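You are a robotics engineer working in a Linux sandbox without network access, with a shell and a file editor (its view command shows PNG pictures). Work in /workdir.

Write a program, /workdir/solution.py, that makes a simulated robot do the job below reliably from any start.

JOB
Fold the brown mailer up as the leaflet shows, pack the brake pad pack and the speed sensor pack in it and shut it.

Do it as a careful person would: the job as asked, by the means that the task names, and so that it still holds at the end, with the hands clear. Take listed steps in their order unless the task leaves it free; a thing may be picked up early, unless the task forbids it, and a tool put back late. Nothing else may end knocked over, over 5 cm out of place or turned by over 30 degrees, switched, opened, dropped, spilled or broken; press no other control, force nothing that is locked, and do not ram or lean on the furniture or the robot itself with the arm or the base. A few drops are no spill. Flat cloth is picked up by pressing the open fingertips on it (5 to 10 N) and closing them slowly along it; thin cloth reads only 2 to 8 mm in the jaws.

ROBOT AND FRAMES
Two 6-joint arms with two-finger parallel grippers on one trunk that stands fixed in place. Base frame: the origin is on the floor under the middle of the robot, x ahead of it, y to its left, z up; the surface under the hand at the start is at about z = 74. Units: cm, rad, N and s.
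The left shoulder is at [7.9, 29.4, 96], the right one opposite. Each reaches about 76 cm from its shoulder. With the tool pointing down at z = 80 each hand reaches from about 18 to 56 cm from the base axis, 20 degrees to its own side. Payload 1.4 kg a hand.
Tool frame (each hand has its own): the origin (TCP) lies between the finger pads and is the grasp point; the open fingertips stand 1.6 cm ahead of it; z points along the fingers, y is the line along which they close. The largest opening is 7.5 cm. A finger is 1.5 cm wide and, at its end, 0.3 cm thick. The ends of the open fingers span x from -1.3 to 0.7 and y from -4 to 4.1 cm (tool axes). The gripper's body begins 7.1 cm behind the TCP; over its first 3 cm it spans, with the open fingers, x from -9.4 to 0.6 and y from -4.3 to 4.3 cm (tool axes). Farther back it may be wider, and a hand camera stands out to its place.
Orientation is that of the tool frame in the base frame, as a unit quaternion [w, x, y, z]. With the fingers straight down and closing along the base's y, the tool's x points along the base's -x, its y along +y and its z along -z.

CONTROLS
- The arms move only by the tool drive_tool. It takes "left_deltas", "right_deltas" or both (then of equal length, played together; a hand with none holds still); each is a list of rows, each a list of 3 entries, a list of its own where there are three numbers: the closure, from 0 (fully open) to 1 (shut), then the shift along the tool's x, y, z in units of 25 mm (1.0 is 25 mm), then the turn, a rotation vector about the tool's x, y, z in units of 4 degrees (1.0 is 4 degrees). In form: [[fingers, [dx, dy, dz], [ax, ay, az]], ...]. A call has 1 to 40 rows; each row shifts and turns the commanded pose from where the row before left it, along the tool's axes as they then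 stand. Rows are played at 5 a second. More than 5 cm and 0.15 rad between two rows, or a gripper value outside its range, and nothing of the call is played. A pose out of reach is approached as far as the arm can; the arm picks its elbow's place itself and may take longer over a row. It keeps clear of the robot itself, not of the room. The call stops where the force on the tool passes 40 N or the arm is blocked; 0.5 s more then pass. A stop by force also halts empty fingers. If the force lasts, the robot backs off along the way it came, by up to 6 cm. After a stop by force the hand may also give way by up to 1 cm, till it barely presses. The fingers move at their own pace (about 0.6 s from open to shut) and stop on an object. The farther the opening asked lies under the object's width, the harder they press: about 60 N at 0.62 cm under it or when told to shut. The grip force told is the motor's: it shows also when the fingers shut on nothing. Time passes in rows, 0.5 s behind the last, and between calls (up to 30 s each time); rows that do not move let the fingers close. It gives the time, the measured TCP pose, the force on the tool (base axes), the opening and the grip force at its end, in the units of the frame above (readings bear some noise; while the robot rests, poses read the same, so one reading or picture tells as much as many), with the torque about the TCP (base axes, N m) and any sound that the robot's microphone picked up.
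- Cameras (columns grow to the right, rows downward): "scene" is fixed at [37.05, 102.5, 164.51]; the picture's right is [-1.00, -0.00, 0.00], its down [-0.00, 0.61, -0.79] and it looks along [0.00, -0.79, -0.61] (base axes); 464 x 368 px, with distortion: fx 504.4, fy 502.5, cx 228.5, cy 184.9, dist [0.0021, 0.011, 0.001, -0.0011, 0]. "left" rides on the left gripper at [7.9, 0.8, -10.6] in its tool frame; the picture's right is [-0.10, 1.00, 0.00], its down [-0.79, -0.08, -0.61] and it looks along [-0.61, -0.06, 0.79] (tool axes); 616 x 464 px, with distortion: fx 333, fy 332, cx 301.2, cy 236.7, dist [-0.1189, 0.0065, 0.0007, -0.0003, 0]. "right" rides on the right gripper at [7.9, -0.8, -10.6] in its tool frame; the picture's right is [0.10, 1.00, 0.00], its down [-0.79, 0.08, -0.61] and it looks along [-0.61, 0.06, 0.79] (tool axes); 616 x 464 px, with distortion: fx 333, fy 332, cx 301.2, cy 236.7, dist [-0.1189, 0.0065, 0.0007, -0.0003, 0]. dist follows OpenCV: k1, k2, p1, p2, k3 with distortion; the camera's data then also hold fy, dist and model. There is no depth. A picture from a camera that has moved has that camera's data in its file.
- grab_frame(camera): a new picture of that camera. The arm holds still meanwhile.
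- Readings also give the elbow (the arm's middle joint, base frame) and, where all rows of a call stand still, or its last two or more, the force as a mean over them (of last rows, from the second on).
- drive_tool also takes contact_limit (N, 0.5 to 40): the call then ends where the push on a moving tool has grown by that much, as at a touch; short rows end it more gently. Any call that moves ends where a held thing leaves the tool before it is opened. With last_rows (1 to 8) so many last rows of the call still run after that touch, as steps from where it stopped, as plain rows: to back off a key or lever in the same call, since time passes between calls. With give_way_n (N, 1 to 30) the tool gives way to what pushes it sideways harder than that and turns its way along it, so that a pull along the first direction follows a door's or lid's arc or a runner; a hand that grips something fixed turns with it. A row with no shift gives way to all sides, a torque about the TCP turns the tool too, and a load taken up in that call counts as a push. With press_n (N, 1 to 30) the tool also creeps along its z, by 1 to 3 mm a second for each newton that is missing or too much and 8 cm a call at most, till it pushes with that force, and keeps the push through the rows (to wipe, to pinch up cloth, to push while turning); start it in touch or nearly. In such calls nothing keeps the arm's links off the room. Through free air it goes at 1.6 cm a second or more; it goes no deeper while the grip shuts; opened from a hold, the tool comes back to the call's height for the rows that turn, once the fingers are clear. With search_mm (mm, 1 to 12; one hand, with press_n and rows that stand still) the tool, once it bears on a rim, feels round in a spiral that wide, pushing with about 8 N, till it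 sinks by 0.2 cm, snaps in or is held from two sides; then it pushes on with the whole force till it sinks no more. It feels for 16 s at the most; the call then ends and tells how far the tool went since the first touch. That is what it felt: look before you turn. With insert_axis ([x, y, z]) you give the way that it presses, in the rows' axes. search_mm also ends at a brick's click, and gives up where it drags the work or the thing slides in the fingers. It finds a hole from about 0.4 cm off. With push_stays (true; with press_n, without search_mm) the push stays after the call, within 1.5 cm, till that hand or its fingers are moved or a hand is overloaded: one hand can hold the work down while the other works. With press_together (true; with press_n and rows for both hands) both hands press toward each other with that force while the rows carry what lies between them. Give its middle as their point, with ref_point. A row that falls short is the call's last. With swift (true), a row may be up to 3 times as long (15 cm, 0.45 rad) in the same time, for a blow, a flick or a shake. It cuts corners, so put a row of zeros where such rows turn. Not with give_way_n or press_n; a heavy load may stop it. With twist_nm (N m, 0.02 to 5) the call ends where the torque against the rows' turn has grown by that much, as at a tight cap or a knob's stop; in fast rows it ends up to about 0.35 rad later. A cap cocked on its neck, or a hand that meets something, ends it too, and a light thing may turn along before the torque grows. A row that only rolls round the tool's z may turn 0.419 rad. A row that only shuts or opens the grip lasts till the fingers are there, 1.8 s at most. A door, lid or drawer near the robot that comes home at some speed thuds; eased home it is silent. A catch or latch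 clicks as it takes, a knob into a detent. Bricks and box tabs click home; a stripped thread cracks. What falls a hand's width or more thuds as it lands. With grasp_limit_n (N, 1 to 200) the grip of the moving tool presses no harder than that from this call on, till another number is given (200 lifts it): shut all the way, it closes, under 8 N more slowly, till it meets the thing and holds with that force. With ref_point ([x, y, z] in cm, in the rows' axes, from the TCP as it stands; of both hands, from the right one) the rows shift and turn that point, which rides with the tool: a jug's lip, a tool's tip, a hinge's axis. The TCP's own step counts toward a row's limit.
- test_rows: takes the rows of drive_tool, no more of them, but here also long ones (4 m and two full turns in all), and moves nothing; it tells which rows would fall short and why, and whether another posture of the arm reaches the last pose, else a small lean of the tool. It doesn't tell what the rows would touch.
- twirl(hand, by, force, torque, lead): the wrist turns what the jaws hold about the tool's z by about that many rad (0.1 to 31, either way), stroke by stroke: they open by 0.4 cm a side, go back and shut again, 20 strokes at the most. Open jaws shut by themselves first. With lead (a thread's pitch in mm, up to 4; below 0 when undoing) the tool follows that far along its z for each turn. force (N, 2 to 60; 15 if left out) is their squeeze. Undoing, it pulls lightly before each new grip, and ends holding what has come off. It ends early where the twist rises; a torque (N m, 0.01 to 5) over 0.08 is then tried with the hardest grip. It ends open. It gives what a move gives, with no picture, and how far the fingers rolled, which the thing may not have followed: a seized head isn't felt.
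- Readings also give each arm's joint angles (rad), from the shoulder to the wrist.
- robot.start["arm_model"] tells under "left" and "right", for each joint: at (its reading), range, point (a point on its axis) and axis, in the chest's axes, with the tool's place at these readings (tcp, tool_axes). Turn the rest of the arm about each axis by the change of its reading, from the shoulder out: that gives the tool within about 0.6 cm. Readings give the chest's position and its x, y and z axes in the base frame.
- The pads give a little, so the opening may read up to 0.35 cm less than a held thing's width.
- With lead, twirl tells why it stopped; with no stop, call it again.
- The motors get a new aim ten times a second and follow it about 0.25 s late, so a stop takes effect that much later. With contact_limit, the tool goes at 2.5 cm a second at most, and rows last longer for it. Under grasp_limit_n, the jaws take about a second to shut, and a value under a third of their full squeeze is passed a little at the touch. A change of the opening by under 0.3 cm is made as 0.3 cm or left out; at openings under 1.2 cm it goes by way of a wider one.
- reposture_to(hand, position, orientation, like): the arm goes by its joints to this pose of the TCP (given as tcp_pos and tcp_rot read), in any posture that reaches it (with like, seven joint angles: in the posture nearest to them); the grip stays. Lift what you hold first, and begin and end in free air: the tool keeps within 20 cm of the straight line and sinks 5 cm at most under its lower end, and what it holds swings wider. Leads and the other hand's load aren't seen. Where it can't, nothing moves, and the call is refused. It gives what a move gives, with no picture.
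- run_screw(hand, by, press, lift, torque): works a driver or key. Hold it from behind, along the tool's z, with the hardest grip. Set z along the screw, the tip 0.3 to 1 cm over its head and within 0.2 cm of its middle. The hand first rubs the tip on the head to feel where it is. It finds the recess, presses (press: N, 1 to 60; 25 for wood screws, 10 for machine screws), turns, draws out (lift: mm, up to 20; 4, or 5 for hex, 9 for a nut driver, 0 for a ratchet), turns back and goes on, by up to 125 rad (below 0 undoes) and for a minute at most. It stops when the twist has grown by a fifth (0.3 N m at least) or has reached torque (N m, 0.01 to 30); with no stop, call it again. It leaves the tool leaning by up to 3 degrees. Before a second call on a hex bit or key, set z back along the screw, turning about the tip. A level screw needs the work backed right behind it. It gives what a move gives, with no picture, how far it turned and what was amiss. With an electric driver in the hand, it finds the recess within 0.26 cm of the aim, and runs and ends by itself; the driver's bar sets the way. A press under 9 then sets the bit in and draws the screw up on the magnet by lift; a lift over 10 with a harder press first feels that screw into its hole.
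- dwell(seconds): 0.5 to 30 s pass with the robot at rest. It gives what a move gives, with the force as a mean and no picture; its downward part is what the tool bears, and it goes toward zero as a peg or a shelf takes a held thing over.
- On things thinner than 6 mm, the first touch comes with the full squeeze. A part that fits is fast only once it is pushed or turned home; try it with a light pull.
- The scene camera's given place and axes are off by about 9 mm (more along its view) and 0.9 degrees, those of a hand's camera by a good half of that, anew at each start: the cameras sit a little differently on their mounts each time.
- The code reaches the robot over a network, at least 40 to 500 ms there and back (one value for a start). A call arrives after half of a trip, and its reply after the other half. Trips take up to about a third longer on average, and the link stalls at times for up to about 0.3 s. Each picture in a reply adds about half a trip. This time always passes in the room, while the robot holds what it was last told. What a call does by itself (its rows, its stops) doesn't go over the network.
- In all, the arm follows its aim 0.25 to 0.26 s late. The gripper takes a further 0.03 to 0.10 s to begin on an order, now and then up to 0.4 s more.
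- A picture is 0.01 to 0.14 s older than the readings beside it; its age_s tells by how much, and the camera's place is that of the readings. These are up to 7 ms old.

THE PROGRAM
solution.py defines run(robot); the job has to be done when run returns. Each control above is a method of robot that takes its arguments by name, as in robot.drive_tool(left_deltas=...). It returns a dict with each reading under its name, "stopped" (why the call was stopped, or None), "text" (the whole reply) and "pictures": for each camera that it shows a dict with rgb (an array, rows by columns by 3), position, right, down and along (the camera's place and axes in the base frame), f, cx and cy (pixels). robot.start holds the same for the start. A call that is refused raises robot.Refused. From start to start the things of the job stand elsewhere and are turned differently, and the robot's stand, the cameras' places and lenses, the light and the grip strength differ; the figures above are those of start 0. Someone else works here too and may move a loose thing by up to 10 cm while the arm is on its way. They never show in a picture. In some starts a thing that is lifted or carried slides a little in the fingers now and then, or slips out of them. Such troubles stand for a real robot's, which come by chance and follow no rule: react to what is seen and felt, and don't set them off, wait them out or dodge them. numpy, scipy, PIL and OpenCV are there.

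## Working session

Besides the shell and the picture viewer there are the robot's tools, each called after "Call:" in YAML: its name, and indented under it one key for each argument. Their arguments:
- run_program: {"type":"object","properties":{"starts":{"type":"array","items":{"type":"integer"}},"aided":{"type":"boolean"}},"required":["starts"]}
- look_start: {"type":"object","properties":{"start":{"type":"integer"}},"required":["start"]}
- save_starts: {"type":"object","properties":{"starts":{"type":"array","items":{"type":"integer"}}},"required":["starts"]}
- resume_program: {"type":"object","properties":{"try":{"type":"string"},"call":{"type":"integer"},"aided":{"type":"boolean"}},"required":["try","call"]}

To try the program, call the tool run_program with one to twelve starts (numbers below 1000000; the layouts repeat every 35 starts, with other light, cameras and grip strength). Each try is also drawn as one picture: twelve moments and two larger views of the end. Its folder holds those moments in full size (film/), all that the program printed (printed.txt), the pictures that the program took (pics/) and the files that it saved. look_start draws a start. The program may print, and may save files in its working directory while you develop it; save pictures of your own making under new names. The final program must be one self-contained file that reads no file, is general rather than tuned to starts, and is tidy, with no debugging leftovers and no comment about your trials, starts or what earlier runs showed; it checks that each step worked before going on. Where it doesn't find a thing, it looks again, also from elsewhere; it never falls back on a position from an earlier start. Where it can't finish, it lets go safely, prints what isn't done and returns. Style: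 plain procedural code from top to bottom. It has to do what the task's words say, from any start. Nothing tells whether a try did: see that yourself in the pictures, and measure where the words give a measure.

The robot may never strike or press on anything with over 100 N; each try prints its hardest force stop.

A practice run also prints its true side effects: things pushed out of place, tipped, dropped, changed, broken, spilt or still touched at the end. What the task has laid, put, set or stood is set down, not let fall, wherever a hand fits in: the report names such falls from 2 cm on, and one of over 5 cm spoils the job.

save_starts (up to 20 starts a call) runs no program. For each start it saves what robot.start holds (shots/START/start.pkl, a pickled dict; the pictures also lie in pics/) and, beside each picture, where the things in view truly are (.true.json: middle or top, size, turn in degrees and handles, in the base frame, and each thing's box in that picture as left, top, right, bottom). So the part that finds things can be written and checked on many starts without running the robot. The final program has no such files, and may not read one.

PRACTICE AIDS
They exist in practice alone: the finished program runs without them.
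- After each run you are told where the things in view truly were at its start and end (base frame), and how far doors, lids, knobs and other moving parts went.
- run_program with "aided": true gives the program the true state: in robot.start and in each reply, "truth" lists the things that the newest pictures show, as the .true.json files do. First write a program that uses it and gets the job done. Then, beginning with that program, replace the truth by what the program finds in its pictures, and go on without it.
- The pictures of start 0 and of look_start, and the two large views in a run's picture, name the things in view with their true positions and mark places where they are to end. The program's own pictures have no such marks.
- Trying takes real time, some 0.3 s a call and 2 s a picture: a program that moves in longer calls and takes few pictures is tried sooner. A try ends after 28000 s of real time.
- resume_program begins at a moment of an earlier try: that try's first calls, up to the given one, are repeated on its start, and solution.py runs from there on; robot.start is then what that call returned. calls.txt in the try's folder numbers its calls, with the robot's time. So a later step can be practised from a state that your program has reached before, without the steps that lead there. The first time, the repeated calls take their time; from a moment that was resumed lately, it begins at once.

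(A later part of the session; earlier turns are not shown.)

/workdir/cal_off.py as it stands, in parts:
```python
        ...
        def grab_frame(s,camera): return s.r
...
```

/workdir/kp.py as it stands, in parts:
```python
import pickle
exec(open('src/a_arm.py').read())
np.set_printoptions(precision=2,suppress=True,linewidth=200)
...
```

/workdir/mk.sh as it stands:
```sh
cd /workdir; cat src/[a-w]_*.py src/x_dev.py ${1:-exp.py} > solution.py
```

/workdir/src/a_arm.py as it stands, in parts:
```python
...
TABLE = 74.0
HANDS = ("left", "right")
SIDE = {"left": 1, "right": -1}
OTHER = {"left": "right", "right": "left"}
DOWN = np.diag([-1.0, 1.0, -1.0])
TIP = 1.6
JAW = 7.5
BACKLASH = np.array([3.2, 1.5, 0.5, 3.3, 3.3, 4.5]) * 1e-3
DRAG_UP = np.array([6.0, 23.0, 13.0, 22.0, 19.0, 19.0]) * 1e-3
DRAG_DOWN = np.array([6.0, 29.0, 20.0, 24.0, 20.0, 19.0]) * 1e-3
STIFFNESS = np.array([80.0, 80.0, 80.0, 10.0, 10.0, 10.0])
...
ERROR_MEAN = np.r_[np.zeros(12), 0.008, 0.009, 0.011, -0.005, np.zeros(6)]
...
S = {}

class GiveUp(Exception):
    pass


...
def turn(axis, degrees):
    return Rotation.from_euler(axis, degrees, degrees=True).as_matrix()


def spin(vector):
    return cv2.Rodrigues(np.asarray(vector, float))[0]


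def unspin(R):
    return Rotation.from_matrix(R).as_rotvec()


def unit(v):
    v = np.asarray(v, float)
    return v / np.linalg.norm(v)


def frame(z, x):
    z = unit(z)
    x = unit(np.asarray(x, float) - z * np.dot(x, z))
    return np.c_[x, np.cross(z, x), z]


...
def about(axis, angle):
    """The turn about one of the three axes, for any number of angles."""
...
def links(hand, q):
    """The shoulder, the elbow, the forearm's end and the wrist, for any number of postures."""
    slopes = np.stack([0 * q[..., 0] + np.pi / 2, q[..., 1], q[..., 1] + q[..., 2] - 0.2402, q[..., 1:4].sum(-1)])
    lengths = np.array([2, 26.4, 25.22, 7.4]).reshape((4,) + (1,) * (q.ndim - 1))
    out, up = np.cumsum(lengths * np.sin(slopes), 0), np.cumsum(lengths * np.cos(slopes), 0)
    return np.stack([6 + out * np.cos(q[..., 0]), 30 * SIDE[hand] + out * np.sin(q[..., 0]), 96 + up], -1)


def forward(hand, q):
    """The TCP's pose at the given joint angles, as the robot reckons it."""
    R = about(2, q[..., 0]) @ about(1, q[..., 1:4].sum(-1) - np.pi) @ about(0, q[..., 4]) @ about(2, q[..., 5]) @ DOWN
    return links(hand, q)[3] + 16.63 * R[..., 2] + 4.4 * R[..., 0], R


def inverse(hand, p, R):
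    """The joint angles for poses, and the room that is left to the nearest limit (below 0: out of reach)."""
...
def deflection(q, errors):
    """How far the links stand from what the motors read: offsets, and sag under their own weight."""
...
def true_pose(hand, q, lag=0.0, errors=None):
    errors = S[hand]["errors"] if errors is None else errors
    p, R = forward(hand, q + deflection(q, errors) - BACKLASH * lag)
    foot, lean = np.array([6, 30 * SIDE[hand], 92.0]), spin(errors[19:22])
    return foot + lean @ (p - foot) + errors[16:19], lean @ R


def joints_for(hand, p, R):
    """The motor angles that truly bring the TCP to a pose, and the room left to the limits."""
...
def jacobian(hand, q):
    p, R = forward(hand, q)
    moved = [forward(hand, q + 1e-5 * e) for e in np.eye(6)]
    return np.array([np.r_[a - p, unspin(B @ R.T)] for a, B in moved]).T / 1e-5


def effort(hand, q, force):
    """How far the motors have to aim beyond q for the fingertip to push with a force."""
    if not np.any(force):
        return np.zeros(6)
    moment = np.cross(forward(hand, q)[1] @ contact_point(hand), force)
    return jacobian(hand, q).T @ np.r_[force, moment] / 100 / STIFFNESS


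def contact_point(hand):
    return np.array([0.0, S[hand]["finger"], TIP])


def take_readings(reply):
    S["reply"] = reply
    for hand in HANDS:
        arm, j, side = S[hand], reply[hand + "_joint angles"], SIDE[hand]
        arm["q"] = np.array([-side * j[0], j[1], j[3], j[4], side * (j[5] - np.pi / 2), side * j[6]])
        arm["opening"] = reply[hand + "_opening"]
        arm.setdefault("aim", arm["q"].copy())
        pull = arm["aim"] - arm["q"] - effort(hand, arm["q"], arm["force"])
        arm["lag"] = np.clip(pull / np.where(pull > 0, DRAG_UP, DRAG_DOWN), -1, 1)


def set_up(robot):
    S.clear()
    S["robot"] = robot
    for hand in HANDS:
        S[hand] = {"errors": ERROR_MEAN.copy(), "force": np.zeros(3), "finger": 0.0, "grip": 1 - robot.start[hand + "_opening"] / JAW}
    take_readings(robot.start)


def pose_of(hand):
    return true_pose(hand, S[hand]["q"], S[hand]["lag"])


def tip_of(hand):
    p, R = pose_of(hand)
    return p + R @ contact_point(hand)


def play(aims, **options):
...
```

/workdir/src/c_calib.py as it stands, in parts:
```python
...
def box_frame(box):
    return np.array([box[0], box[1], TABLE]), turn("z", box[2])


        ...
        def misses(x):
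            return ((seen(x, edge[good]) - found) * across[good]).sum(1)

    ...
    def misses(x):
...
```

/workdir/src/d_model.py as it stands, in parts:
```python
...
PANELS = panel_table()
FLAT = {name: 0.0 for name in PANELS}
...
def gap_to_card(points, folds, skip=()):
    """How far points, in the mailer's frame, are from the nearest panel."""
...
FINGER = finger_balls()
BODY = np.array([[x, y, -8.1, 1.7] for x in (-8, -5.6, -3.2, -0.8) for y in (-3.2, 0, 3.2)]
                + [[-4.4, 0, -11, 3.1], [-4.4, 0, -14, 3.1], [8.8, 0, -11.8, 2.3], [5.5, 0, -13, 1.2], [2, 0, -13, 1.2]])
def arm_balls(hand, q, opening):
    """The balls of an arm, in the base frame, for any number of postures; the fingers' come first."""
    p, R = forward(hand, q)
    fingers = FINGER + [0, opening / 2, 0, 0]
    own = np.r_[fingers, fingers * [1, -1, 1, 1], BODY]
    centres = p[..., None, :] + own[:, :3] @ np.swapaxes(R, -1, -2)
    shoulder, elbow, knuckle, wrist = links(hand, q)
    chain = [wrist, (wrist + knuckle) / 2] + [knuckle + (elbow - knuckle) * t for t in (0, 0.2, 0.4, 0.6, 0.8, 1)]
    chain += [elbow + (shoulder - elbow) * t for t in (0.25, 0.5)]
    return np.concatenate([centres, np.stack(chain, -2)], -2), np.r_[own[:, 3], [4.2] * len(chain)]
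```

Call:
run_program:
  starts: [10]
  aided: true

```text
start 10: the program ran to its end; ended at 85 s after 99 calls; force stops 2, the hardest at 40 N; side effects: mailer is still touched; picture: runs/016_start10/film.png
truly, at the start (base frame, cm): brown mailer middle [35.9, -4.0, 74.1], turned -82.0 degrees; brake pad pack middle [31.2, 25.1, 74.8], turned 37.0 degrees; brown mailer inside top [36.3, -4.0, 74.3], turned -82.0 degrees; speed sensor pack middle [54.0, -39.9, 74.8], turned -1.0 degrees; brown mailer left front ear middle [25.9, 6.1, 74.1], turned to -0.0 degrees (shut 90.0, open 0.0); brown mailer left wall top middle [33.6, 11.3, 74.1], turned to 0.0 degrees (shut 90.0, open 0.0); brown mailer left outer wall middle [34.1, 8.1, 74.1], turned to -0.0 degrees (shut 90.0, open 0.0); brown mailer left inner wall middle [33.1, 14.4, 74.1], turned to 0.0 degrees (shut 90.0, open 0.0); brown mailer front wall middle [27.4, -5.3, 74.1], turned to 0.0 degrees (shut 90.0, open 0.0); brown mailer left back ear middle [42.5, 8.6, 74.1], turned to 0.0 degrees (shut 90.0, open 0.0); brown mailer back wall middle [44.4, -2.8, 74.1], turned to -0.0 degrees (shut 90.0, open 0.0); brown mailer right front ear middle [29.2, -16.6, 74.1], turned to -0.0 degrees (shut 90.0, open 0.0); brown mailer left lid wing middle [51.2, 8.7, 74.1], turned to 0.0 degrees (shut 90.0, open 0.0); brown mailer right outer wall middle [37.7, -16.1, 74.1], turned to -0.0 degrees (shut 90.0, open 0.0); brown mailer lid middle [52.6, -1.5, 74.1], turned to -0.0 degrees (shut 90.0, open 0.0); brown mailer right back ear middle [45.9, -14.2, 74.1], turned to 0.0 degrees (shut 90.0, open 0.0)
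truly, at the end (base frame, cm): brown mailer middle [34.3, -4.9, 74.1], turned -82.0 degrees; brake pad pack middle [31.2, 25.1, 74.8], turned 37.0 degrees; brown mailer inside top [34.7, -4.9, 74.3], turned -82.0 degrees; speed sensor pack middle [54.0, -39.9, 74.8], turned -1.0 degrees; brown mailer left inner wall middle [31.7, 13.6, 74.2], turned to -0.2 degrees (shut 90.0, open 0.0); brown mailer front wall middle [25.8, -6.1, 74.2], turned to 0.2 degrees (shut 90.0, open 0.0); brown mailer back wall middle [42.8, -3.7, 74.1], turned to -0.0 degrees (shut 90.0, open 0.0); brown mailer left wall top middle [32.1, 10.4, 74.2], turned to -0.1 degrees (shut 90.0, open 0.0); brown mailer right outer wall middle [36.0, -17.0, 74.2], turned to 0.2 degrees (shut 90.0, open 0.0); brown mailer left outer wall middle [32.6, 7.2, 74.2], turned to 0.3 degrees (shut 90.0, open 0.0); brown mailer right front ear middle [27.5, -17.5, 74.2], turned to 0.0 degrees (shut 90.0, open 0.0); brown mailer left front ear middle [24.3, 5.3, 74.2], turned to 0.0 degrees (shut 90.0, open 0.0); brown mailer right back ear middle [44.2, -15.1, 74.2], turned to 0.0 degrees (shut 90.0, open 0.0); brown mailer left back ear middle [41.0, 7.6, 74.2], turned to 0.0 degrees (shut 90.0, open 0.0); brown mailer right wall top middle [36.4, -20.2, 74.2], turned to 0.0 degrees (shut 90.0, open 0.0); brown mailer lid middle [51.1, -2.5, 74.1], turned to 0.0 degrees (shut 90.0, open 0.0)
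truly, parts that move: brown mailer left front ear turns from 90 (shut) to 0 (open) degrees: -0 at the start, -0 to -0 on the way, 0 at the end; brown mailer left wall top turns from 90 (shut) to 0 (open) degrees: 0 at the start, -0.5 to 7.8 on the way, -0.1 at the end; brown mailer left outer wall turns from 90 (shut) to 0 (open) degrees: -0 at the start, -0 to 3.1 on the way, 0.3 at the end; brown mailer left inner wall turns from 90 (shut) to 0 (open) degrees: 0 at the start, -0.5 to 7.5 on the way, -0.2 at the end; brown mailer front wall turns from 90 (shut) to 0 (open) degrees: 0 at the start, 0 to 0.2 on the way, 0.2 at the end; brown mailer left back ear turns from 90 (shut) to 0 (open) degrees: 0 at the start, 0 to 0 on the way, 0 at the end; brown mailer back wall turns from 90 (shut) to 0 (open) degrees: -0 at the start, -0 to -0 on the way, -0 at the end; brown mailer right front ear turns from 90 (shut) to 0 (open) degrees: -0 at the start, -0 to -0 on the way, 0 at the end
.0, -4.2, 74.2] -81.0 0 
 l t30 tip [ 0.17 -0.03  0.15] pull [  5  95  27 -65  31 -27] F [ 2.7   1.23 16.2 ] op 7.48 
  TRUTH  [35.0, -4.2, 74.1] -81.0 0 
15 l t31 tip [0.38 0.99 0.2 ] pull [  5  45  29 -32  -2  41] F [ 9.33  5.95 10.4 ] op 7.51 
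  TRUTH  [35.0, -4.2, 74.1] -81.0 0 
30 l t33 tip [0.17 1.85 0.25] pull [-3 45 34 36 -9 42] F [8.27 8.42 8.5 ] op 7.48 
  TRUTH  [35.0, -4.2, 74.1] -81.0 0 
15 l t34 tip [0.4  1.08 0.19] pull [ -9  88  14   0 -11 -37] F [-5.84 -5.53 12.2 ] op 7.48 
  TRUTH  [35.0, -4.2, 74.1] -81.0 0 
0 l t36 tip [0.18 0.3  0.12] pull [ -9  83  16 -31   1 -53] F [-9.46 -6.84 12.5 ] op 7.48 
  TRUTH  [35.0, -4.1, 74.1] -83.0 0 
shift l t38 tip [ 0.62 -0.95  0.18] pull [-33  39  39  -6 -43  23] F [ 5.2  10.27 11.5 ] op 7.48 
  TRUTH  [34.2, -4.6, 74.1] -82.0 0 
back l t38 tip [ 0.53 -0.71  0.16] pull [ 20  85  11 -36  15 -45] F [-5.68 -9.39 12.5 ] op 7.48 
  TRUTH  [34.2, -4.6, 74.1] -82.0 0 
  TRUTH  [34.2, -4.5, 74.2] -82.0 0 
 r t51 tip [ 0.23 -0.02  0.13] pull [  0  87  18 -55 -53  34] F [ 4.03 -7.23 17.  ] op 0.0 
3 7
 l t61 tip [-22.45  -0.33  -0.01] pull [  1  22  16 -45 -23 -15] F [-0.38 -1.97  9.2 ] op 0.0 
 l t62 tip [-22.04  -0.34   0.04] pull [-14  -1 -14 -91 -99  34] F [-6.8  -3.08  4.2 ] op 0.0 
1 l t63 tip [-21.03   0.07   1.16] pull [-28 -44 -30 -64 -68  50] F [-7.54 -0.46 -5.9 ] op 0.0 
  TRUTH  [34.2, -4.5, 74.1] -82.0 0 LIW=4 LOW=1 LWT=4
2 l t64 tip [-20.78   0.08   2.28] pull [-28 -36 -36 -61 -70  47] F [-8.94  0.35 -5.2 ] op 0.0 
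  TRUTH  [34.2, -4.5, 74.1] -82.0 0 LIW=8 LOW=3 LWT=8
3.5 l t66 tip [-17.41   1.06   4.44] pull [ -9 -31 -14 -14 -21  14] F [ 0.66  1.83 -4.9 ] op 0.0 
  TRUTH  [34.2, -4.5, 74.1] -82.0 0 LOW=1
  TRUTH released [34.2, -4.5, 74.1] -82.0 0 LOW=1
STOP  on the tool passed its limit at 40 N (the readings are from after the stop); the commanded pose is now the measured one []
8 7
 l t76 tip [-21.85  -0.14   0.15] pull [0 0 0 0 0 0] F [ 0.04 -0.41  0.3 ] op 0.0 
 l t77 tip [-20.93   0.09   0.18] pull [-14  -2 -13 -63 -76  26] F [-6.32 -0.42  0.6 ] op 0.0 
1 l t78 tip [-18.59   1.12   1.85] pull [ -7 -33 -17  -1 -29  15] F [-2.32 -1.39 -4.7 ] op 0.0 
  TRUTH  [34.3, -4.9, 74.1] -82.0 0 
2 l t81 tip [-18.01   1.02   2.91] pull [  4 -31   5  21   6  -9] F [ 5.72  4.75 -4.6 ] op 0.0 
  TRUTH  [34.3, -4.9, 74.1] -82.0 0 
3.5 l t83 tip [-17.21   1.25   4.59] pull [ -8 -30 -19  16   3  14] F [-0.85  1.84 -6.  ] op 0.0 
  TRUTH  [34.3, -4.9, 74.1] -82.0 0 
  TRUTH released [34.3, -4.9, 74.1] -82.0 0
```

```bash
cd /workdir && head -n 18 runs/016_start10/printed.txt | cut -c1-150; grep -n -i "stop" runs/016_start10/calls.txt | cut -c1-300
```

```text
STOP  on the tool passed its limit at 40 N (the readings are from after the stop); the commanded pose is now the measured one []
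 l t11 tip [0.26 0.09 0.36] pull [0 0 0 0 0 0] F [0.51 0.74 0.3 ] op 7.48 
  TRUTH  [35.9, -4.0, 74.1] -82.0 0 
15 l t12 tip [0.35 1.1  0.26] pull [  1   4  34 -22 -10  38] F [10.43  8.01  4.1 ] op 7.51 
  TRUTH  [35.9, -4.0, 74.1] -82.0 0 
30 l t14 tip [0.32 1.67 0.34] pull [ -3   6  35 -10 -21  36] F [8.96 9.74 3.9 ] op 7.51 
  TRUTH  [35.6, -4.1, 74.1] -81.0 0 
15 l t16 tip [0.4  0.79 0.31] pull [-11  56   2  16 -11 -28] F [-8.66 -6.95  6.6 ] op 7.48 
  TRUTH  [35.6, -4.1, 74.1] -81.0 0 
0 l t17 tip [ 0.18 -0.22  0.23] pull [ -3  51   3 -14  -6 -39] F [-10.06  -8.97   7.1 ] op 7.48 
  TRUTH  [35.6, -4.1, 74.1] -81.0 0 
shift l t19 tip [ 0.42 -1.94  0.25] pull [-24  11  22  -1 -19  23] F [7.83 9.59 6.  ] op 7.51 
  TRUTH  [34.6, -4.3, 74.1] -81.0 0 
back l t20 tip [ 0.3  -1.22  0.24] pull [ 20  56 -11 -18  15 -39] F [-7.46 -9.85  7.3 ] op 7.48 
  TRUTH  [35.0, -4.2, 74.1] -81.0 0 
  TRUTH  [35.0, -4.2, 74.2] -81.0 0 
 l t30 tip [ 0.17 -0.03  0.15] pull [  5  95  27 -65  31 -27] F [ 2.7   1.23 16.2 ] op 7.48 
  TRUTH  [35.0, -4.2, 74.1] -81.0 0 
```

```bash
cd /workdir && python3 - <<'EOF'
s=open('src/a_arm.py').read()
a=s.index('def effort(hand, q, force):')
new='''def effort(hand, q, force):
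    """How far the motors have to aim beyond q for the fingertips to push with a force."""
    if not np.any(force):
        return np.zeros(6)
    moment = np.cross(TIP * forward(hand, q)[1][:, 2], force)
    return jacobian(hand, q).T @ np.r_[force, moment] / 100 / STIFFNESS


def take_readings(reply):
    S["reply"] = reply
    for hand in HANDS:
        arm, j, side = S[hand], reply[hand + "_joint angles"], SIDE[hand]
        arm["q"] = np.array([-side * j[0], j[1], j[3], j[4], side * (j[5] - np.pi / 2), side * j[6]])
        arm["opening"] = reply[hand + "_opening"]
        arm.setdefault("aim", arm["q"].copy())
        arm.setdefault("asked", arm["opening"])
        pull = arm["aim"] - arm["q"] - effort(hand, arm["q"], arm["force"])
        arm["lag"] = np.clip(pull / np.where(pull > 0, DRAG_UP, DRAG_DOWN), -1, 1)


def set_up(robot):
    S.clear()
    S.update(robot=robot, folds=dict(FLAT), packs={}, sounds=[])
    for hand in HANDS:
        S[hand] = {"errors": ERROR_MEAN.copy(), "force": np.zeros(3)}
    take_readings(robot.start)


def pose_of(hand):
    """Where the fingertips truly are, and the tool's axes."""
    p, R = true_pose(hand, S[hand]["q"], S[hand]["lag"])
    return p + TIP * R[:, 2], R


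def play(aims, **options):
    """Plays, for each hand named, a list of (motor aim, opening). Says whether all of it was played."""
    count = max(len(steps) for steps in aims.values())
    steps = {hand: [(S[hand]["aim"], None)] + list(s) + [s[-1]] * (count - len(s)) for hand, s in aims.items()}
    rows, ends = {hand: [] for hand in aims}, {hand: [] for hand in aims}
    for k in range(count):
        parts = 1
        for hand, s in steps.items():
            (p0, R0), (p1, R1) = forward(hand, s[k][0]), forward(hand, s[k + 1][0])
            parts = max(parts, int(max(np.linalg.norm(p1 - p0) / 4.6, np.linalg.norm(unspin(R0.T @ R1)) / 0.14)) + 1)
        for hand, s in steps.items():
            between, closure = np.linspace(s[k][0], s[k + 1][0], parts + 1), float(np.clip(1 - s[k + 1][1] / JAW, 0, 1))
            for q0, q1 in zip(between[:-1], between[1:]):
                (p0, R0), (p1, R1) = forward(hand, q0), forward(hand, q1)
                rows[hand].append([closure, (R0.T @ (p1 - p0) / 2.5).tolist(), (np.degrees(unspin(R0.T @ R1)) / 4).tolist()])
                ends[hand].append((q1, s[k + 1][1]))
    total = len(next(iter(rows.values())))
    for first in range(0, total, 40):
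        last = min(first + 40, total) - 1
        reply = S["robot"].drive_tool(**{hand + "_deltas": rows[hand][first:last + 1] for hand in rows}, **options)
        for hand in rows:
            S[hand]["aim"], S[hand]["asked"] = ends[hand][last]
        take_readings(reply)
        dev_reply(reply)
        if reply["stopped"] or "out of reach" in reply["text"]:
            for hand in rows:
                S[hand].update(aim=S[hand]["q"].copy(), force=np.zeros(3))
            return False
    return True


def within_limits(q):
    return np.clip(q, [-2.5, -1.5, 0.27, -1.53, -1.53, -2.05], [2.5, 2.05, 3.04, 1.53, 1.53, 2.05])


def against_friction(hand, route):
    """For a route of (posture, opening, force), motor aims that lead each joint by its friction and its load."""
    arm = S[hand]
    lag, before, aims = arm["lag"], arm["q"], []
    for q, opening, force in route:
        lag = np.clip(lag + (q - before) / 0.003, -1, 1)
        before, arm["force"] = q, force
        lead = lag * (np.where(lag > 0, DRAG_UP, DRAG_DOWN) + BACKLASH) + effort(hand, q, force)
        aims.append((within_limits(q + lead), opening))
    return aims


def stop(tip, R=np.eye(3), opening=0.0, force=(0, 0, 0), step=1.5, exact=0.0, **more):
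    """A point on a hand's way: step is its pace there in cm a row, exact how near it has to come."""
    return dict(tip=np.asarray(tip, float), R=R, opening=opening, force=np.asarray(force, float), step=step, exact=exact, **more)


def route_through(hand, way):
    route, last = [], stop(*pose_of(hand), opening=S[hand]["asked"], force=S[hand]["force"])
    for goal in way:
        swing = unspin(last["R"].T @ goal["R"])
        rows = max(np.linalg.norm(goal["tip"] - last["tip"]) / goal["step"], np.linalg.norm(swing) / min(0.13, 0.1 * goal["step"]),
                   np.linalg.norm(goal["force"] - last["force"]) / 3, abs(goal["opening"] - last["opening"]) / goal["step"] / 1.5)
        rows = goal.get("rows", int(rows) + 1)
        for t in np.arange(1, rows + 1) / rows:
            tip, opening, force = [last[key] + (goal[key] - last[key]) * t for key in ("tip", "opening", "force")]
            R = last["R"] @ spin(swing * t)
            q, room = joints_for(hand, tip - TIP * R[:, 2], R)
            if room < -0.1:
                raise Hitch("a pose is out of the %s arm's reach" % hand)
            route.append((q, opening, force))
        last = goal
    return route


def move(hand, way, **options):
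    """Takes the fingertips along a way of stops. Says whether nothing stopped them."""
    first = 0
    for k, goal in enumerate(way):
        if goal["exact"] or goal.get("pause") or k == len(way) - 1:
            if not play({hand: against_friction(hand, route_through(hand, way[first:k + 1]))}, **options):
                return False
            if goal["exact"]:
                settle(hand, goal)
            first = k + 1
    return True


def settle(hand, goal, tries=5):
    """Corrects each joint by what it still misses."""
    arm = S[hand]
    wanted = joints_for(hand, goal["tip"] - TIP * goal["R"][:, 2], goal["R"])[0]
    for _ in range(tries):
        if np.linalg.norm(pose_of(hand)[0] - goal["tip"]) < goal["exact"]:
            break
        miss = wanted - (arm["q"] - BACKLASH * arm["lag"])
        drag = np.where(miss > 0, DRAG_UP, -DRAG_DOWN)
        rest = arm["q"] + effort(hand, arm["q"], arm["force"])
        aim = np.where((arm["aim"] - rest) / drag > 0.4, arm["aim"] + miss, rest + miss + 0.8 * drag)
        aim = np.where(np.abs(miss) > [0.0012, 0.0015, 0.0015, 0.003, 0.004, 0.01], aim, arm["aim"])
        if not play({hand: [(within_limits(aim), arm["asked"])]}):
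            break


def jaws(hand, opening, rows=2, **options):
    play({hand: [(S[hand]["aim"], opening)] * rows}, **options)
'''
s=s[:a]+new
s=s.replace('''class GiveUp(Exception):
    pass
''','''class Hitch(Exception):
    """A step could not be done this time."""
''')
open('src/a_arm.py','w').write(s)
s=open('src/d_model.py').read()
a=s.index('    shoulder, elbow, knuckle, wrist = links(hand, q)')
s=s[:a]+'''    shoulder, elbow, knuckle, wrist = links(hand, q)
    hinge = about(2, q[..., 0])[..., 1]
    crook = elbow + 0.24 * np.cross(knuckle - elbow, hinge)
    chain = [wrist, wrist + 0.7 * np.cross(wrist - knuckle, hinge), elbow, (elbow + shoulder) / 2, 0.75 * elbow + 0.25 * shoulder]
    chain += [knuckle + (crook - knuckle) * t for t in (0, 0.2, 0.4, 0.6, 0.8, 1)]
    return np.concatenate([centres, np.stack(chain, -2)], -2), np.r_[own[:, 3], [3.7] * len(chain)]
'''
open('src/d_model.py','w').write(s)
EOF
cat > src/e_plan.py <<'EOF'


# ---------------------------------------------------------------- choosing how the hands stand

UP = np.array([0.0, 0.0, 1.0])
FINGERS = 2 * len(FINGER)
TIPS = np.r_[np.tile(FINGER[:, 2] > -0.5, 2), np.zeros(len(BODY) + 11, bool)]
COARSE = np.r_[np.tile((FINGER[:, 2] > 1.2) | (FINGER[:, 2] < -2.5), 2), np.ones(len(BODY) + 11, bool)]


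def to_room(point):
    origin, B = box_frame(S["box"])
    return origin + B @ np.asarray(point, float)


def to_mailer(points):
    origin, B = box_frame(S["box"])
    return (points - origin) @ B


def pokes(toward, spread, tilts, best):
    """Tool axes that point down and, tilted, toward a heading or beside it, at any roll; with what each costs."""
    options = []
    for tilt in tilts:
        for aside in spread if tilt else [0]:
            R = turn("z", np.degrees(np.arctan2(toward[1], toward[0])) + aside) @ turn("y", -tilt) @ DOWN
            options += [(R @ turn("z", roll), abs(tilt - best) / 150 + abs(aside) / 300) for roll in range(0, 360, 30)]
    return options


def straddles(across, pitches, best=0.0):
    """Tool axes whose fingers close along a line, pitched about it; with what each costs."""
    across = unit(across)
    z = unit(across * across[2] - UP)
    return [(spin(across * np.radians(pitch)) @ frame(z, flip * np.cross(across, z)), abs(pitch - best) / 150)
            for pitch in pitches for flip in (1, -1)]


def clearance(centres, radii, folds, touching=()):
    """How clear an arm's balls are of the card, the table, the packs and the robot: 1 is ample, 0 touches."""
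    local, fingers = to_mailer(centres), slice(0, FINGERS)
    ample = np.where(np.arange(len(radii)) < FINGERS, 0.5, 1.3)
    gap = np.concatenate([gap_to_card(local[..., fingers, :], folds, touching), gap_to_card(local[..., FINGERS:, :], folds)], -1)
    gap = np.minimum(gap, np.where(TIPS, 99, local[..., 2]))
    chest = np.linalg.norm(np.maximum(np.abs(centres - [0, 0, 86.5]) - [13.5, 40, 3], 0), axis=-1)
    gap = np.minimum(gap, chest - 1.0)
    for pack in S["packs"].values():
        if "pack" not in touching:
            near = (centres - [pack["x"], pack["y"], TABLE + 0.85]) @ turn("z", pack["yaw"])
            gap = np.minimum(gap, np.linalg.norm(np.maximum(np.abs(near) - np.array(pack["size"]) / 2, 0), axis=-1) - 0.5)
    return ((gap - radii) / ample).min(-1)


def gap_between(a, a_radii, b, b_radii):
    a, b = a[..., COARSE, :], b[..., COARSE, :]
    squares = (a ** 2).sum(-1)[..., :, None] + (b ** 2).sum(-1)[..., None, :] - 2 * a @ np.swapaxes(b, -1, -2)
    return (np.sqrt(np.maximum(squares, 0)) - a_radii[COARSE, None] - b_radii[COARSE]).min((-1, -2))


def rate(hand, way, options, keep):
    """The best of the options (axes, cost, shift) for a hand to go a way: (score, axes, shift, balls at each stop)."""
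    origin, B = box_frame(S["box"])
    axes, costs = np.array([o[0] for o in options]), np.array([o[1] for o in options])
    shifts = np.array([o[2] if len(o) > 2 else np.zeros(3) for o in options])
    postures, score = [], np.ones(len(options))
    for s in way:
        R = B @ s["R"] @ axes
        q, room = inverse(hand, origin + (s["tip"] + shifts) @ B.T - TIP * R[..., 2], R)
        postures.append(q)
        score = np.minimum(score, (room - 0.03) / 0.15)
    alive, balls = np.nonzero(score > 0)[0], []
    if not len(alive):
        return []
    for s, q in zip(way, postures):
        balls.append(arm_balls(hand, q[alive], s["opening"]))
        score[alive] = np.minimum(score[alive], clearance(*balls[-1], dict(S["folds"], **s.get("folds", {})), s.get("touch", ())))
    centres = np.stack([b[0] for b in balls], 1).astype(np.float32)
    order = [k for k in np.argsort(costs[alive] - score[alive])[:keep] if score[alive[k]] > 0]
    return [dict(score=score[alive[k]], cost=costs[alive[k]], axes=axes[alive[k]], shift=shifts[alive[k]], balls=centres[k],
                 radii=balls[0][1]) for k in order]


def holding_way(way):
    return [stop([0, 0, 0.3], folds=s.get("folds", {}), touch=s.get("under", ("base", "outer+", "outer-"))) for s in way]


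def holds(spots):
    """Ways to press a closed hand on any of some spots (x, y, z, cost)."""
    return [(R, cost / 2 + spot[3], np.array(spot[:3], float)) for spot in spots
            for R, cost in [(R, np.arccos(-R[2, 2]) / 4) for R, _ in pokes([1, 0], range(0, 360, 45), (0, 15, 28), 0)[::2]]]


def choose(way, options, other_way=None, other_options=None, hands=HANDS):
    """Which hand goes a way and how, and how the other goes its own, if it has one."""
    best, plan = -9.0, None
    for hand in hands:
        firsts = rate(hand, way, options, 40)
        seconds = rate(OTHER[hand], other_way, other_options, 250) if firsts and other_way else []
        for first in firsts:
            if first["score"] - first["cost"] <= best:
                break
            if not other_way:
                best, plan = first["score"] - first["cost"], dict(first, hand=hand)
            elif seconds:
                apart = gap_between(first["balls"], first["radii"], np.array([s["balls"] for s in seconds]), seconds[0]["radii"]).min(1)
                score = np.minimum(np.minimum([s["score"] for s in seconds], (apart - 1.5) / 4), first["score"])
                total = np.where(score > 0, score - first["cost"] - [s["cost"] for s in seconds], -9)
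                if total.max() > best:
                    k = total.argmax()
                    best, plan = total[k], dict(first, hand=hand, score=score[k], other=dict(seconds[k], hand=OTHER[hand]))
    if plan is None:
        raise Hitch("the hands find no room for this")
    dev_plan(plan)
    return plan


def in_room(plan, way):
    """A way in the mailer's frame, as the chosen hand goes it."""
    B = box_frame(S["box"])[1]
    return [dict(s, tip=to_room(s["tip"] + plan["shift"]), R=B @ s["R"] @ plan["axes"], force=B @ s["force"]) for s in way]


def travel(hand, goal):
    """Goes to a stop through free air, by the joints, over or round whatever is in the way."""
    arm, other = S[hand], S[OTHER[hand]]
    start, end = arm["q"], within_limits(joints_for(hand, goal["tip"] - TIP * goal["R"][:, 2], goal["R"])[0])
    obstacle = arm_balls(OTHER[hand], other["q"], other["opening"])
    opening = max(arm["asked"], goal["opening"])
    chance, best, t = np.random.default_rng(0), (-99.0, None), np.linspace(0, 1, 12)[:, None]
    for attempt in range(80):
        lift = np.array([0, -0.12 * min(attempt, 3 + attempt % 3), 0, 0, 0, 0])
        vias = [within_limits(q + lift + chance.normal(0, [0.3, 0.15, 0.15, 0.2, 0.2, 0.3]) * (attempt > 5)) for q in (start, end)]
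        corners = [start] + vias + [end]
        path = np.concatenate([a + (b - a) * t for a, b in zip(corners[:-1], corners[1:])])
        centres, radii = arm_balls(hand, path + deflection(start, arm["errors"]), opening)
        clear = np.minimum(clearance(centres, radii + arm.get("load", 0.0) * TIPS, S["folds"]) / 2.5,
                           gap_between(centres, radii, *obstacle) / 4)
        tips = forward(hand, path)[0]
        needed = np.minimum(min(clear[0], 1) + np.linalg.norm(tips - tips[0], axis=1) / 8 - 0.15,
                            min(clear[-1], 1) + np.linalg.norm(tips - tips[-1], axis=1) / 8 - 0.15)
        margin = (clear - np.minimum(needed, 1)).min()
        if margin > best[0]:
            best = margin, corners
        if margin >= 0:
            break
    dev_travel(hand, attempt, best[0])
    route = []
    for a, b in zip(best[1][:-1], best[1][1:]):
        rows = int(np.ceil(max(np.linalg.norm(forward(hand, a)[0] - forward(hand, b)[0]) / 3.5, np.abs(a - b).max() / 0.125)))
        route += [(a + (b - a) * k / rows, arm["asked"], np.zeros(3)) for k in range(1, rows + 1)]
    route.append((end, goal["opening"], np.zeros(3)))
    if not play({hand: against_friction(hand, route)}):
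        raise Hitch("the %s arm was stopped on its way" % hand)
    if goal["exact"]:
        settle(hand, goal)
EOF
cat > src/x_dev.py <<'EOF'


import pickle, time
np.set_printoptions(precision=2, suppress=True, linewidth=200)
NAMES={'front wall':'front','back wall':'back','lid':'lid','tuck flap':'tuck'}
for w,m in (('right','+'),('left','-')):
    NAMES.update({w+' front ear':'front ear'+m,w+' back ear':'back ear'+m,w+' lid wing':'wing'+m,w+' outer wall':'outer'+m,w+' wall top':'top'+m,w+' inner wall':'inner'+m})
def say(*a): print('t%.0f'%S['reply']['t'],*a)
def dev_reply(reply):
    if reply['stopped'] or 'out of reach' in reply['text']:
        say('STOP',(reply['stopped'] or '')[:150],[l[-110:] for l in reply['text'].split('\n') if 'reach' in l])
    for l in reply['text'].split('\n'):
        if any(w in l for w in ('sound','heard','click','thud','microphone')): say('SOUND',l[:150])
def ang(R): return 'tilt%.0f az%.0f x%s'%(np.degrees(np.arccos(np.clip(-R[2,2],-1,1))),np.degrees(np.arctan2(R[1,2],R[0,2])),R[:,0].round(1))
def dev_plan(p):
    o=p.get('other')
    if 'reply' in S: say('plan',p['hand'],'%.2f'%p['score'],ang(p['axes']),'| other %s %s'%(o['shift'],ang(o['axes'])) if o else '')
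def dev_travel(hand,n,m):
    if m<0: say('travel',hand,n,'%.2f'%m)
def read_truth(r):
    return {t['name'].replace('brown mailer ','').replace('brown mailer','base'):t for t in r.get('truth',[])}
def truth(tag='', cam='scene', adopt=False):
    T=read_truth(S['robot'].grab_frame(camera=cam))
    f={NAMES[n]:t['now'] for n,t in T.items() if n in NAMES}
    b=T.get('base')
    say('  TRUTH',tag,(b['centre'],b['yaw'],b['tilt']) if b else None,' '.join('%s=%.0f'%(n,a) for n,a in sorted(f.items()) if abs(a)>.6))
    if adopt:
        S['folds'].update(f)
        if b: S['box']=np.r_[b['centre'][:2],b['yaw']]
        for n,t in T.items():
            if n.endswith('pack'): S['packs'][n]=dict(x=t['centre'][0],y=t['centre'][1],yaw=t['yaw'],size=t['size'])
    return T
def rep(h,tag=''):
    o,B=box_frame(S['box']); a=S[h]
    say(tag,h[0],'tip',to_mailer(pose_of(h)[0]),'pull',((a['aim']-a['q'])*1e3).round().astype(int),'F',B.T@S['reply'][h+'_wrist_force'],'op',a['opening'])
def load(n):
    S['box'],e=pickle.load(open('/workdir/cal%d.pkl'%n,'rb'))
    for h in HANDS: S[h]['errors']=e[h]
EOF
cat > src/g_steps.py <<'EOF'


# ---------------------------------------------------------------- strokes

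def press(plan, force=15.0):
    """Sets a closed hand on its spot and keeps it pressing there."""
    way = in_room(plan, [stop([0, 0, 4]), stop([0, 0, 1.1], exact=0.25), stop([0, 0, 0.3], step=0.3),
                         stop([0, 0, 0.3], force=[0, 0, -force])])
    travel(plan["hand"], way[0])
    if not move(plan["hand"], way[1:]):
        raise Hitch("the hold on the mailer was stopped")


def let_go(hand, back=5.0):
    """Takes the load off a hand and draws it back along its fingers and upward."""
    tip, R = pose_of(hand)
    move(hand, [stop(tip, R, S[hand]["asked"]), stop(tip + back * unit(UP - R[:, 2]), R, S[hand]["asked"], step=2)])


def rest_stop(hand):
    R = turn("z", -15 * SIDE[hand]) @ DOWN
    return stop([27, 30 * SIDE[hand], 96], R, JAW)


def withdraw():
    for hand in HANDS:
        if np.linalg.norm(pose_of(hand)[0] - rest_stop(hand)["tip"]) > 3:
            travel(hand, rest_stop(hand))


def stroke(way, options, spots=None):
    """One hand goes a way in the mailer's frame, while the other holds the mailer down on one of some spots."""
    plan = choose(way, options, holding_way(way) if spots else None, holds(spots) if spots else None)
    hand, way = plan["hand"], in_room(plan, way)
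    if spots:
        press(plan["other"])
    travel(hand, way[0])
    done = move(hand, way[1:])
    if spots:
        let_go(OTHER[hand])
    withdraw()
    return done


def lift_edge(edge, inward, radius, angle, folds, spots):
    """Presses one pad against a flat panel's edge and takes the edge up with it, far enough to leave a bend."""
    inward, edge = np.r_[inward, 0.0], np.r_[edge, 0.0]
    across = inward * np.cos(0.2) + UP * np.sin(0.2)
    pad, touch, gape = edge + 1.6 * across, tuple(PANELS), 3.2
    way = [stop(pad - 0.9 * inward + 3 * UP, opening=gape),
           stop(pad - 0.6 * inward + 0.7 * UP, opening=gape, exact=0.12, touch=touch),
           stop(pad - 0.6 * inward - 0.05 * UP, opening=gape, step=0.3, touch=touch),
           stop(pad, opening=gape, force=8 * inward - 2 * UP, step=0.3, touch=touch, pause=True)]
    for share in (0.33, 0.67, 1.0):
        a = np.radians(angle * share)
        way.append(stop(pad + radius * (inward * (1 - np.cos(a)) + UP * np.sin(a)), opening=gape, step=0.7, touch=touch,
                        force=8 * (inward * np.cos(a) - UP * np.sin(a)) + 2.5 * UP, folds={n: f * share for n, f in folds.items()}))
    way.append(stop(way[-1]["tip"] - 2.5 * inward, opening=gape, touch=touch, folds=way[-1]["folds"]))
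    way.append(stop(way[-1]["tip"] + 4 * UP, opening=gape, touch=touch, folds=way[-1]["folds"]))
    return stroke(way, straddles(across, range(-30, 31, 10)), spots)
EOF
cat > exp.py <<'EOF'
def run(robot):
    set_up(robot); load(0); b=S['box']; truth(adopt=True); S['box']=b
    withdraw()
    for k in range(3):
        lift_edge([4,-11.37],[0,1],5.72,42,{'front':42},[(4,y,0,.02*abs(y)) for y in (-1,1,2.5)])
        truth(adopt=True)
        if S['folds']['front']>10: break
EOF
sh mk.sh
```

```text
(no output)
```

Call:
run_program:
  starts: [0]
  aided: true

```text
start 0: the program ran to its end; ended at 97 s after 54 calls; force stops 0; side effects: none; picture: runs/017_start0/film.png
truly, at the start (base frame, cm): brown mailer middle [40.3, 8.5, 74.1], turned 168.0 degrees; brake pad pack middle [36.1, 30.3, 74.8], turned 172.0 degrees; brown mailer inside top [40.3, 8.1, 74.3], turned 168.0 degrees; speed sensor pack middle [41.0, -34.0, 74.8], turned -33.0 degrees; brown mailer lid middle [36.9, -8.1, 74.1], turned to -0.0 degrees (shut 90.0, open 0.0); brown mailer right lid wing middle [26.8, -6.1, 74.1], turned to 0.0 degrees (shut 90.0, open 0.0); brown mailer tuck flap middle [35.3, -16.0, 74.1], turned to -0.0 degrees (shut 90.0, open 0.0); brown mailer back wall middle [38.6, 0.1, 74.1], turned to -0.0 degrees (shut 90.0, open 0.0); brown mailer right front ear middle [30.8, 19.0, 74.1], turned to -0.0 degrees (shut 90.0, open 0.0); brown mailer right back ear middle [27.4, 2.5, 74.1], turned to 0.0 degrees (shut 90.0, open 0.0); brown mailer front wall middle [42.1, 16.8, 74.1], turned to 0.0 degrees (shut 90.0, open 0.0); brown mailer left lid wing middle [47.0, -10.3, 74.1], turned to 0.0 degrees (shut 90.0, open 0.0); brown mailer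 right outer wall middle [28.3, 10.9, 74.1], turned to -0.0 degrees (shut 90.0, open 0.0); brown mailer right wall top middle [25.2, 11.6, 74.1], turned to -0.0 degrees (shut 90.0, open 0.0); brown mailer right inner wall middle [22.1, 12.2, 74.1], turned to 0.0 degrees (shut 90.0, open 0.0); brown mailer left back ear middle [49.9, -2.1, 74.1], turned to 0.0 degrees (shut 90.0, open 0.0)
truly, at the end (base frame, cm): brown mailer middle [40.4, 8.5, 74.2], turned 168.0 degrees; brake pad pack middle [36.1, 30.3, 74.8], turned 172.0 degrees; brown mailer inside top [40.3, 8.1, 74.3], turned 168.0 degrees; speed sensor pack middle [41.0, -34.0, 74.8], turned -33.0 degrees; brown mailer right front ear middle [30.8, 19.1, 74.2], turned to 0.0 degrees (shut 90.0, open 0.0); brown mailer tuck flap middle [35.3, -15.9, 74.2], turned to -0.0 degrees (shut 90.0, open 0.0); brown mailer right inner wall middle [22.1, 12.3, 74.2], turned to -0.0 degrees (shut 90.0, open 0.0); brown mailer right wall top middle [25.2, 11.7, 74.2], turned to -0.0 degrees (shut 90.0, open 0.0); brown mailer right outer wall middle [28.4, 11.0, 74.2], turned to 0.0 degrees (shut 90.0, open 0.0); brown mailer front wall middle [42.1, 16.9, 74.2], turned to 0.0 degrees (shut 90.0, open 0.0); brown mailer right lid wing middle [26.8, -6.1, 74.2], turned to 0.0 degrees (shut 90.0, open 0.0); brown mailer lid middle [36.9, -8.1, 74.2], turned to -0.0 degrees (shut 90.0, open 0.0); brown mailer right back ear middle [27.4, 2.6, 74.2], turned to 0.0 degrees (shut 90.0, open 0.0); brown mailer left lid wing middle [47.0, -10.3, 74.2], turned to -0.0 degrees (shut 90.0, open 0.0); brown mailer left front ear middle [53.3, 14.4, 74.2], turned to -0.0 degrees (shut 90.0, open 0.0); brown mailer back wall middle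 [38.6, 0.1, 74.2], turned to 0.0 degrees (shut 90.0, open 0.0)
truly, parts that move: brown mailer lid turns from 90 (shut) to 0 (open) degrees: -0 at the start, -0 to -0 on the way, -0 at the end; brown mailer right lid wing turns from 90 (shut) to 0 (open) degrees: 0 at the start, 0 to 0 on the way, 0 at the end; brown mailer tuck flap turns from 90 (shut) to 0 (open) degrees: -0 at the start, -0 to -0 on the way, -0 at the end; brown mailer back wall turns from 90 (shut) to 0 (open) degrees: -0 at the start, -0 to -0 on the way, 0 at the end; brown mailer right front ear turns from 90 (shut) to 0 (open) degrees: -0 at the start, -0 to -0 on the way, 0 at the end; brown mailer right back ear turns from 90 (shut) to 0 (open) degrees: 0 at the start, 0 to 0 on the way, 0 at the end; brown mailer front wall turns from 90 (shut) to 0 (open) degrees: 0 at the start, 0 to 0 on the way, 0 at the end; brown mailer left lid wing turns from 90 (shut) to 0 (open) degrees: 0 at the start, 0 to 0 on the way, -0 at the end
t0   TRUTH  ([40.3, 8.5, 74.1], 168.0, 0) 
t4 plan left 1.00 tilt11 az90 x[1. 0. 0.] | other [4. 1. 0.] tilt28 az-135 x[ 0.9 -0.3 -0.2]
t34   TRUTH  ([40.4, 8.5, 74.2], 168.0, 0) 
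t34 plan left 1.00 tilt11 az90 x[1. 0. 0.] | other [4. 1. 0.] tilt28 az-135 x[ 0.9 -0.3 -0.2]
t66   TRUTH  ([40.4, 8.5, 74.2], 168.0, 0) 
t66 plan left 1.00 tilt11 az90 x[1. 0. 0.] | other [4. 1. 0.] tilt28 az-135 x[ 0.9 -0.3 -0.2]
t96   TRUTH  ([40.4, 8.5, 74.2], 168.0, 0)
```

```bash
cd /workdir && python3 - <<'EOF'
s=open('src/a_arm.py').read()
s=s.replace('''                settle(hand, goal)
            first = k + 1''','''                settle(hand, goal)
            dev_stop(hand, goal)
            first = k + 1''')
s=s.replace('''goal.get("pause") or k''','''goal.get("pause") or S.get('verbose',0)>1 or k''')
open('src/a_arm.py','w').write(s)
EOF
cat >> src/x_dev.py <<'EOF'
def dev_stop(h,goal):
    if S.get('verbose'):
        rep(h,'%s'%to_mailer(goal['tip']))
        if S['verbose']>2 and goal.get('touch'): truth(cam=h)
EOF
cat > exp.py <<'EOF'
def run(robot):
    set_up(robot); load(0); b=S['box']; truth(adopt=True); S['box']=b
    withdraw(); S['verbose']=3
    lift_edge([4,-11.37],[0,1],5.72,42,{'front':42},[(4,y,0,.02*abs(y)) for y in (-1,1,2.5)])
    truth(adopt=True)
EOF
sh mk.sh
```

```text
(no output)
```

Call:
run_program:
  starts: [0]
  aided: true

```text
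start 0: the program ran to its end; ended at 42 s after 35 calls; force stops 0; side effects: none; picture: runs/018_start0/film.png
truly, at the start (base frame, cm): brown mailer middle [40.3, 8.5, 74.1], turned 168.0 degrees; brake pad pack middle [36.1, 30.3, 74.8], turned 172.0 degrees; brown mailer inside top [40.3, 8.1, 74.3], turned 168.0 degrees; speed sensor pack middle [41.0, -34.0, 74.8], turned -33.0 degrees; brown mailer lid middle [36.9, -8.1, 74.1], turned to -0.0 degrees (shut 90.0, open 0.0); brown mailer right lid wing middle [26.8, -6.1, 74.1], turned to 0.0 degrees (shut 90.0, open 0.0); brown mailer tuck flap middle [35.3, -16.0, 74.1], turned to -0.0 degrees (shut 90.0, open 0.0); brown mailer back wall middle [38.6, 0.1, 74.1], turned to -0.0 degrees (shut 90.0, open 0.0); brown mailer right front ear middle [30.8, 19.0, 74.1], turned to -0.0 degrees (shut 90.0, open 0.0); brown mailer right back ear middle [27.4, 2.5, 74.1], turned to 0.0 degrees (shut 90.0, open 0.0); brown mailer front wall middle [42.1, 16.8, 74.1], turned to 0.0 degrees (shut 90.0, open 0.0); brown mailer left lid wing middle [47.0, -10.3, 74.1], turned to 0.0 degrees (shut 90.0, open 0.0); brown mailer right outer wall middle [28.3, 10.9, 74.1], turned to -0.0 degrees (shut 90.0, open 0.0); brown mailer right wall top middle [25.2, 11.6, 74.1], turned to -0.0 degrees (shut 90.0, open 0.0); brown mailer right inner wall middle [22.1, 12.2, 74.1], turned to 0.0 degrees (shut 90.0, open 0.0); brown mailer left back ear middle [49.9, -2.1, 74.1], turned to 0.0 degrees (shut 90.0, open 0.0)
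truly, at the end (base frame, cm): brown mailer middle [40.4, 8.6, 74.2], turned 168.0 degrees; brake pad pack middle [36.1, 30.3, 74.8], turned 172.0 degrees; brown mailer inside top [40.4, 8.2, 74.3], turned 168.0 degrees; speed sensor pack middle [41.0, -34.0, 74.8], turned -33.0 degrees; brown mailer right front ear middle [30.9, 19.2, 74.2], turned to 0.0 degrees (shut 90.0, open 0.0); brown mailer tuck flap middle [35.3, -15.9, 74.2], turned to -0.0 degrees (shut 90.0, open 0.0); brown mailer right inner wall middle [22.2, 12.4, 74.2], turned to -0.0 degrees (shut 90.0, open 0.0); brown mailer right wall top middle [25.3, 11.7, 74.2], turned to -0.0 degrees (shut 90.0, open 0.0); brown mailer right outer wall middle [28.4, 11.1, 74.2], turned to 0.0 degrees (shut 90.0, open 0.0); brown mailer front wall middle [42.2, 16.9, 74.2], turned to 0.0 degrees (shut 90.0, open 0.0); brown mailer right lid wing middle [26.8, -6.0, 74.2], turned to 0.0 degrees (shut 90.0, open 0.0); brown mailer lid middle [37.0, -8.0, 74.2], turned to -0.0 degrees (shut 90.0, open 0.0); brown mailer right back ear middle [27.5, 2.7, 74.2], turned to 0.0 degrees (shut 90.0, open 0.0); brown mailer left lid wing middle [47.1, -10.2, 74.2], turned to -0.0 degrees (shut 90.0, open 0.0); brown mailer left front ear middle [53.4, 14.5, 74.2], turned to -0.0 degrees (shut 90.0, open 0.0); brown mailer back wall middle [38.7, 0.2, 74.2], turned to 0.0 degrees (shut 90.0, open 0.0)
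truly, parts that move: brown mailer lid turns from 90 (shut) to 0 (open) degrees: -0 at the start, -0 to -0 on the way, -0 at the end; brown mailer right lid wing turns from 90 (shut) to 0 (open) degrees: 0 at the start, 0 to 0 on the way, 0 at the end; brown mailer tuck flap turns from 90 (shut) to 0 (open) degrees: -0 at the start, -0 to -0 on the way, -0 at the end; brown mailer back wall turns from 90 (shut) to 0 (open) degrees: -0 at the start, -0 to -0 on the way, 0 at the end; brown mailer right front ear turns from 90 (shut) to 0 (open) degrees: -0 at the start, -0 to -0 on the way, 0 at the end; brown mailer right back ear turns from 90 (shut) to 0 (open) degrees: 0 at the start, 0 to 0 on the way, 0 at the end; brown mailer front wall turns from 90 (shut) to 0 (open) degrees: 0 at the start, 0 to 9.9 on the way, 0 at the end; brown mailer left lid wing turns from 90 (shut) to 0 (open) degrees: 0 at the start, 0 to 0 on the way, -0 at the end
t0   TRUTH  ([40.3, 8.5, 74.1], 168.0, 0) 
t4 plan left 1.00 tilt11 az90 x[1. 0. 0.] | other [4. 1. 0.] tilt28 az-135 x[ 0.9 -0.3 -0.2]
t12 [4.  1.  1.1] r tip [3.86 0.89 1.04] pull [ 11 -29  12  26 -20 -22] F [-5.3  -7.34 -4.1 ] op 0.0
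t13 [4.  1.  0.3] r tip [3.8  0.9  0.56] pull [ 10  27  14 -22 -23 -16] F [-0.12  2.22  5.7 ] op 0.0
t14 [4.  1.  0.3] r tip [3.84 1.29 0.15] pull [ 10 110  60 168 -44  42] F [ 0.1   0.02 18.9 ] op 0.0
t22 [  4.   -10.4    1.02] l tip [  4.03 -10.37   1.02] pull [  3 -35 -18  20  13  15] F [ 0.94  0.39 -4.5 ] op 3.16
t22   TRUTH  ([40.4, 8.6, 74.1], 168.0, 0) 
t24 [  4.   -10.4    0.27] l tip [  3.96 -10.48   0.26] pull [ -4  20  12 -28  17 -13] F [ 1.02 -0.01  3.4 ] op 3.16
t24   TRUTH  ([40.4, 8.6, 74.1], 168.0, 0) 
t25 [ 4.   -9.8   0.32] l tip [ 3.96 -9.64  0.29] pull [ -42  -27   22  -40 -121   56] F [ -7.4  -10.19  -1.3 ] op 3.22
t25   TRUTH  ([40.4, 8.6, 74.1], 168.0, 0) 
t26 [ 4.   -9.64  1.69] l tip [ 4.03 -9.58  1.3 ] pull [ -39  -44   -9   26 -118   55] F [ 0.34 -8.59 -7.7 ] op 3.22
t26   TRUTH  ([40.4, 8.6, 74.1], 168.0, 0) front=10
t28 [ 4.   -9.13  3.02] l tip [ 3.95 -6.17  3.27] pull [ -2 -29 -15  23 -18  20] F [-0.51 -0.51 -4.6 ] op 3.16
t28   TRUTH  ([40.4, 8.6, 74.1], 168.0, 0) 
t29 [ 4.   -8.33  4.15] l tip [ 4.21 -5.91  4.02] pull [  4 -31 -20  19  16 -13] F [-0.25  0.26 -5.  ] op 3.16
t29   TRUTH  ([40.4, 8.6, 74.1], 168.0, 0) 
t31 [  4.   -10.83   4.15] l tip [  4.1  -10.98   4.11] pull [  2 -33 -17  16  23 -18] F [-0.11  0.59 -6.2 ] op 3.16
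t31   TRUTH  ([40.4, 8.6, 74.1], 168.0, 0) 
t32 [  4.   -10.83   8.15] l tip [  3.75 -10.91   8.19] pull [ -8 -26 -20  30  18  17] F [ 0.84 -1.16 -4.4 ] op 3.16
t32   TRUTH  ([40.4, 8.6, 74.1], 168.0, 0) 
t34 [3.78 1.37 0.1 ] r tip [3.69 0.83 0.48] pull [-1 13 11  5 -6 -2] F [-0.13  1.71  4.9 ] op 0.0
t36 [4.65 2.21 4.96] r tip [4.73 1.99 5.15] pull [  3 -27  15  24 -17 -15] F [-5.15 -8.13 -2.8 ] op 0.0
t42   TRUTH  ([40.4, 8.6, 74.2], 168.0, 0)
```

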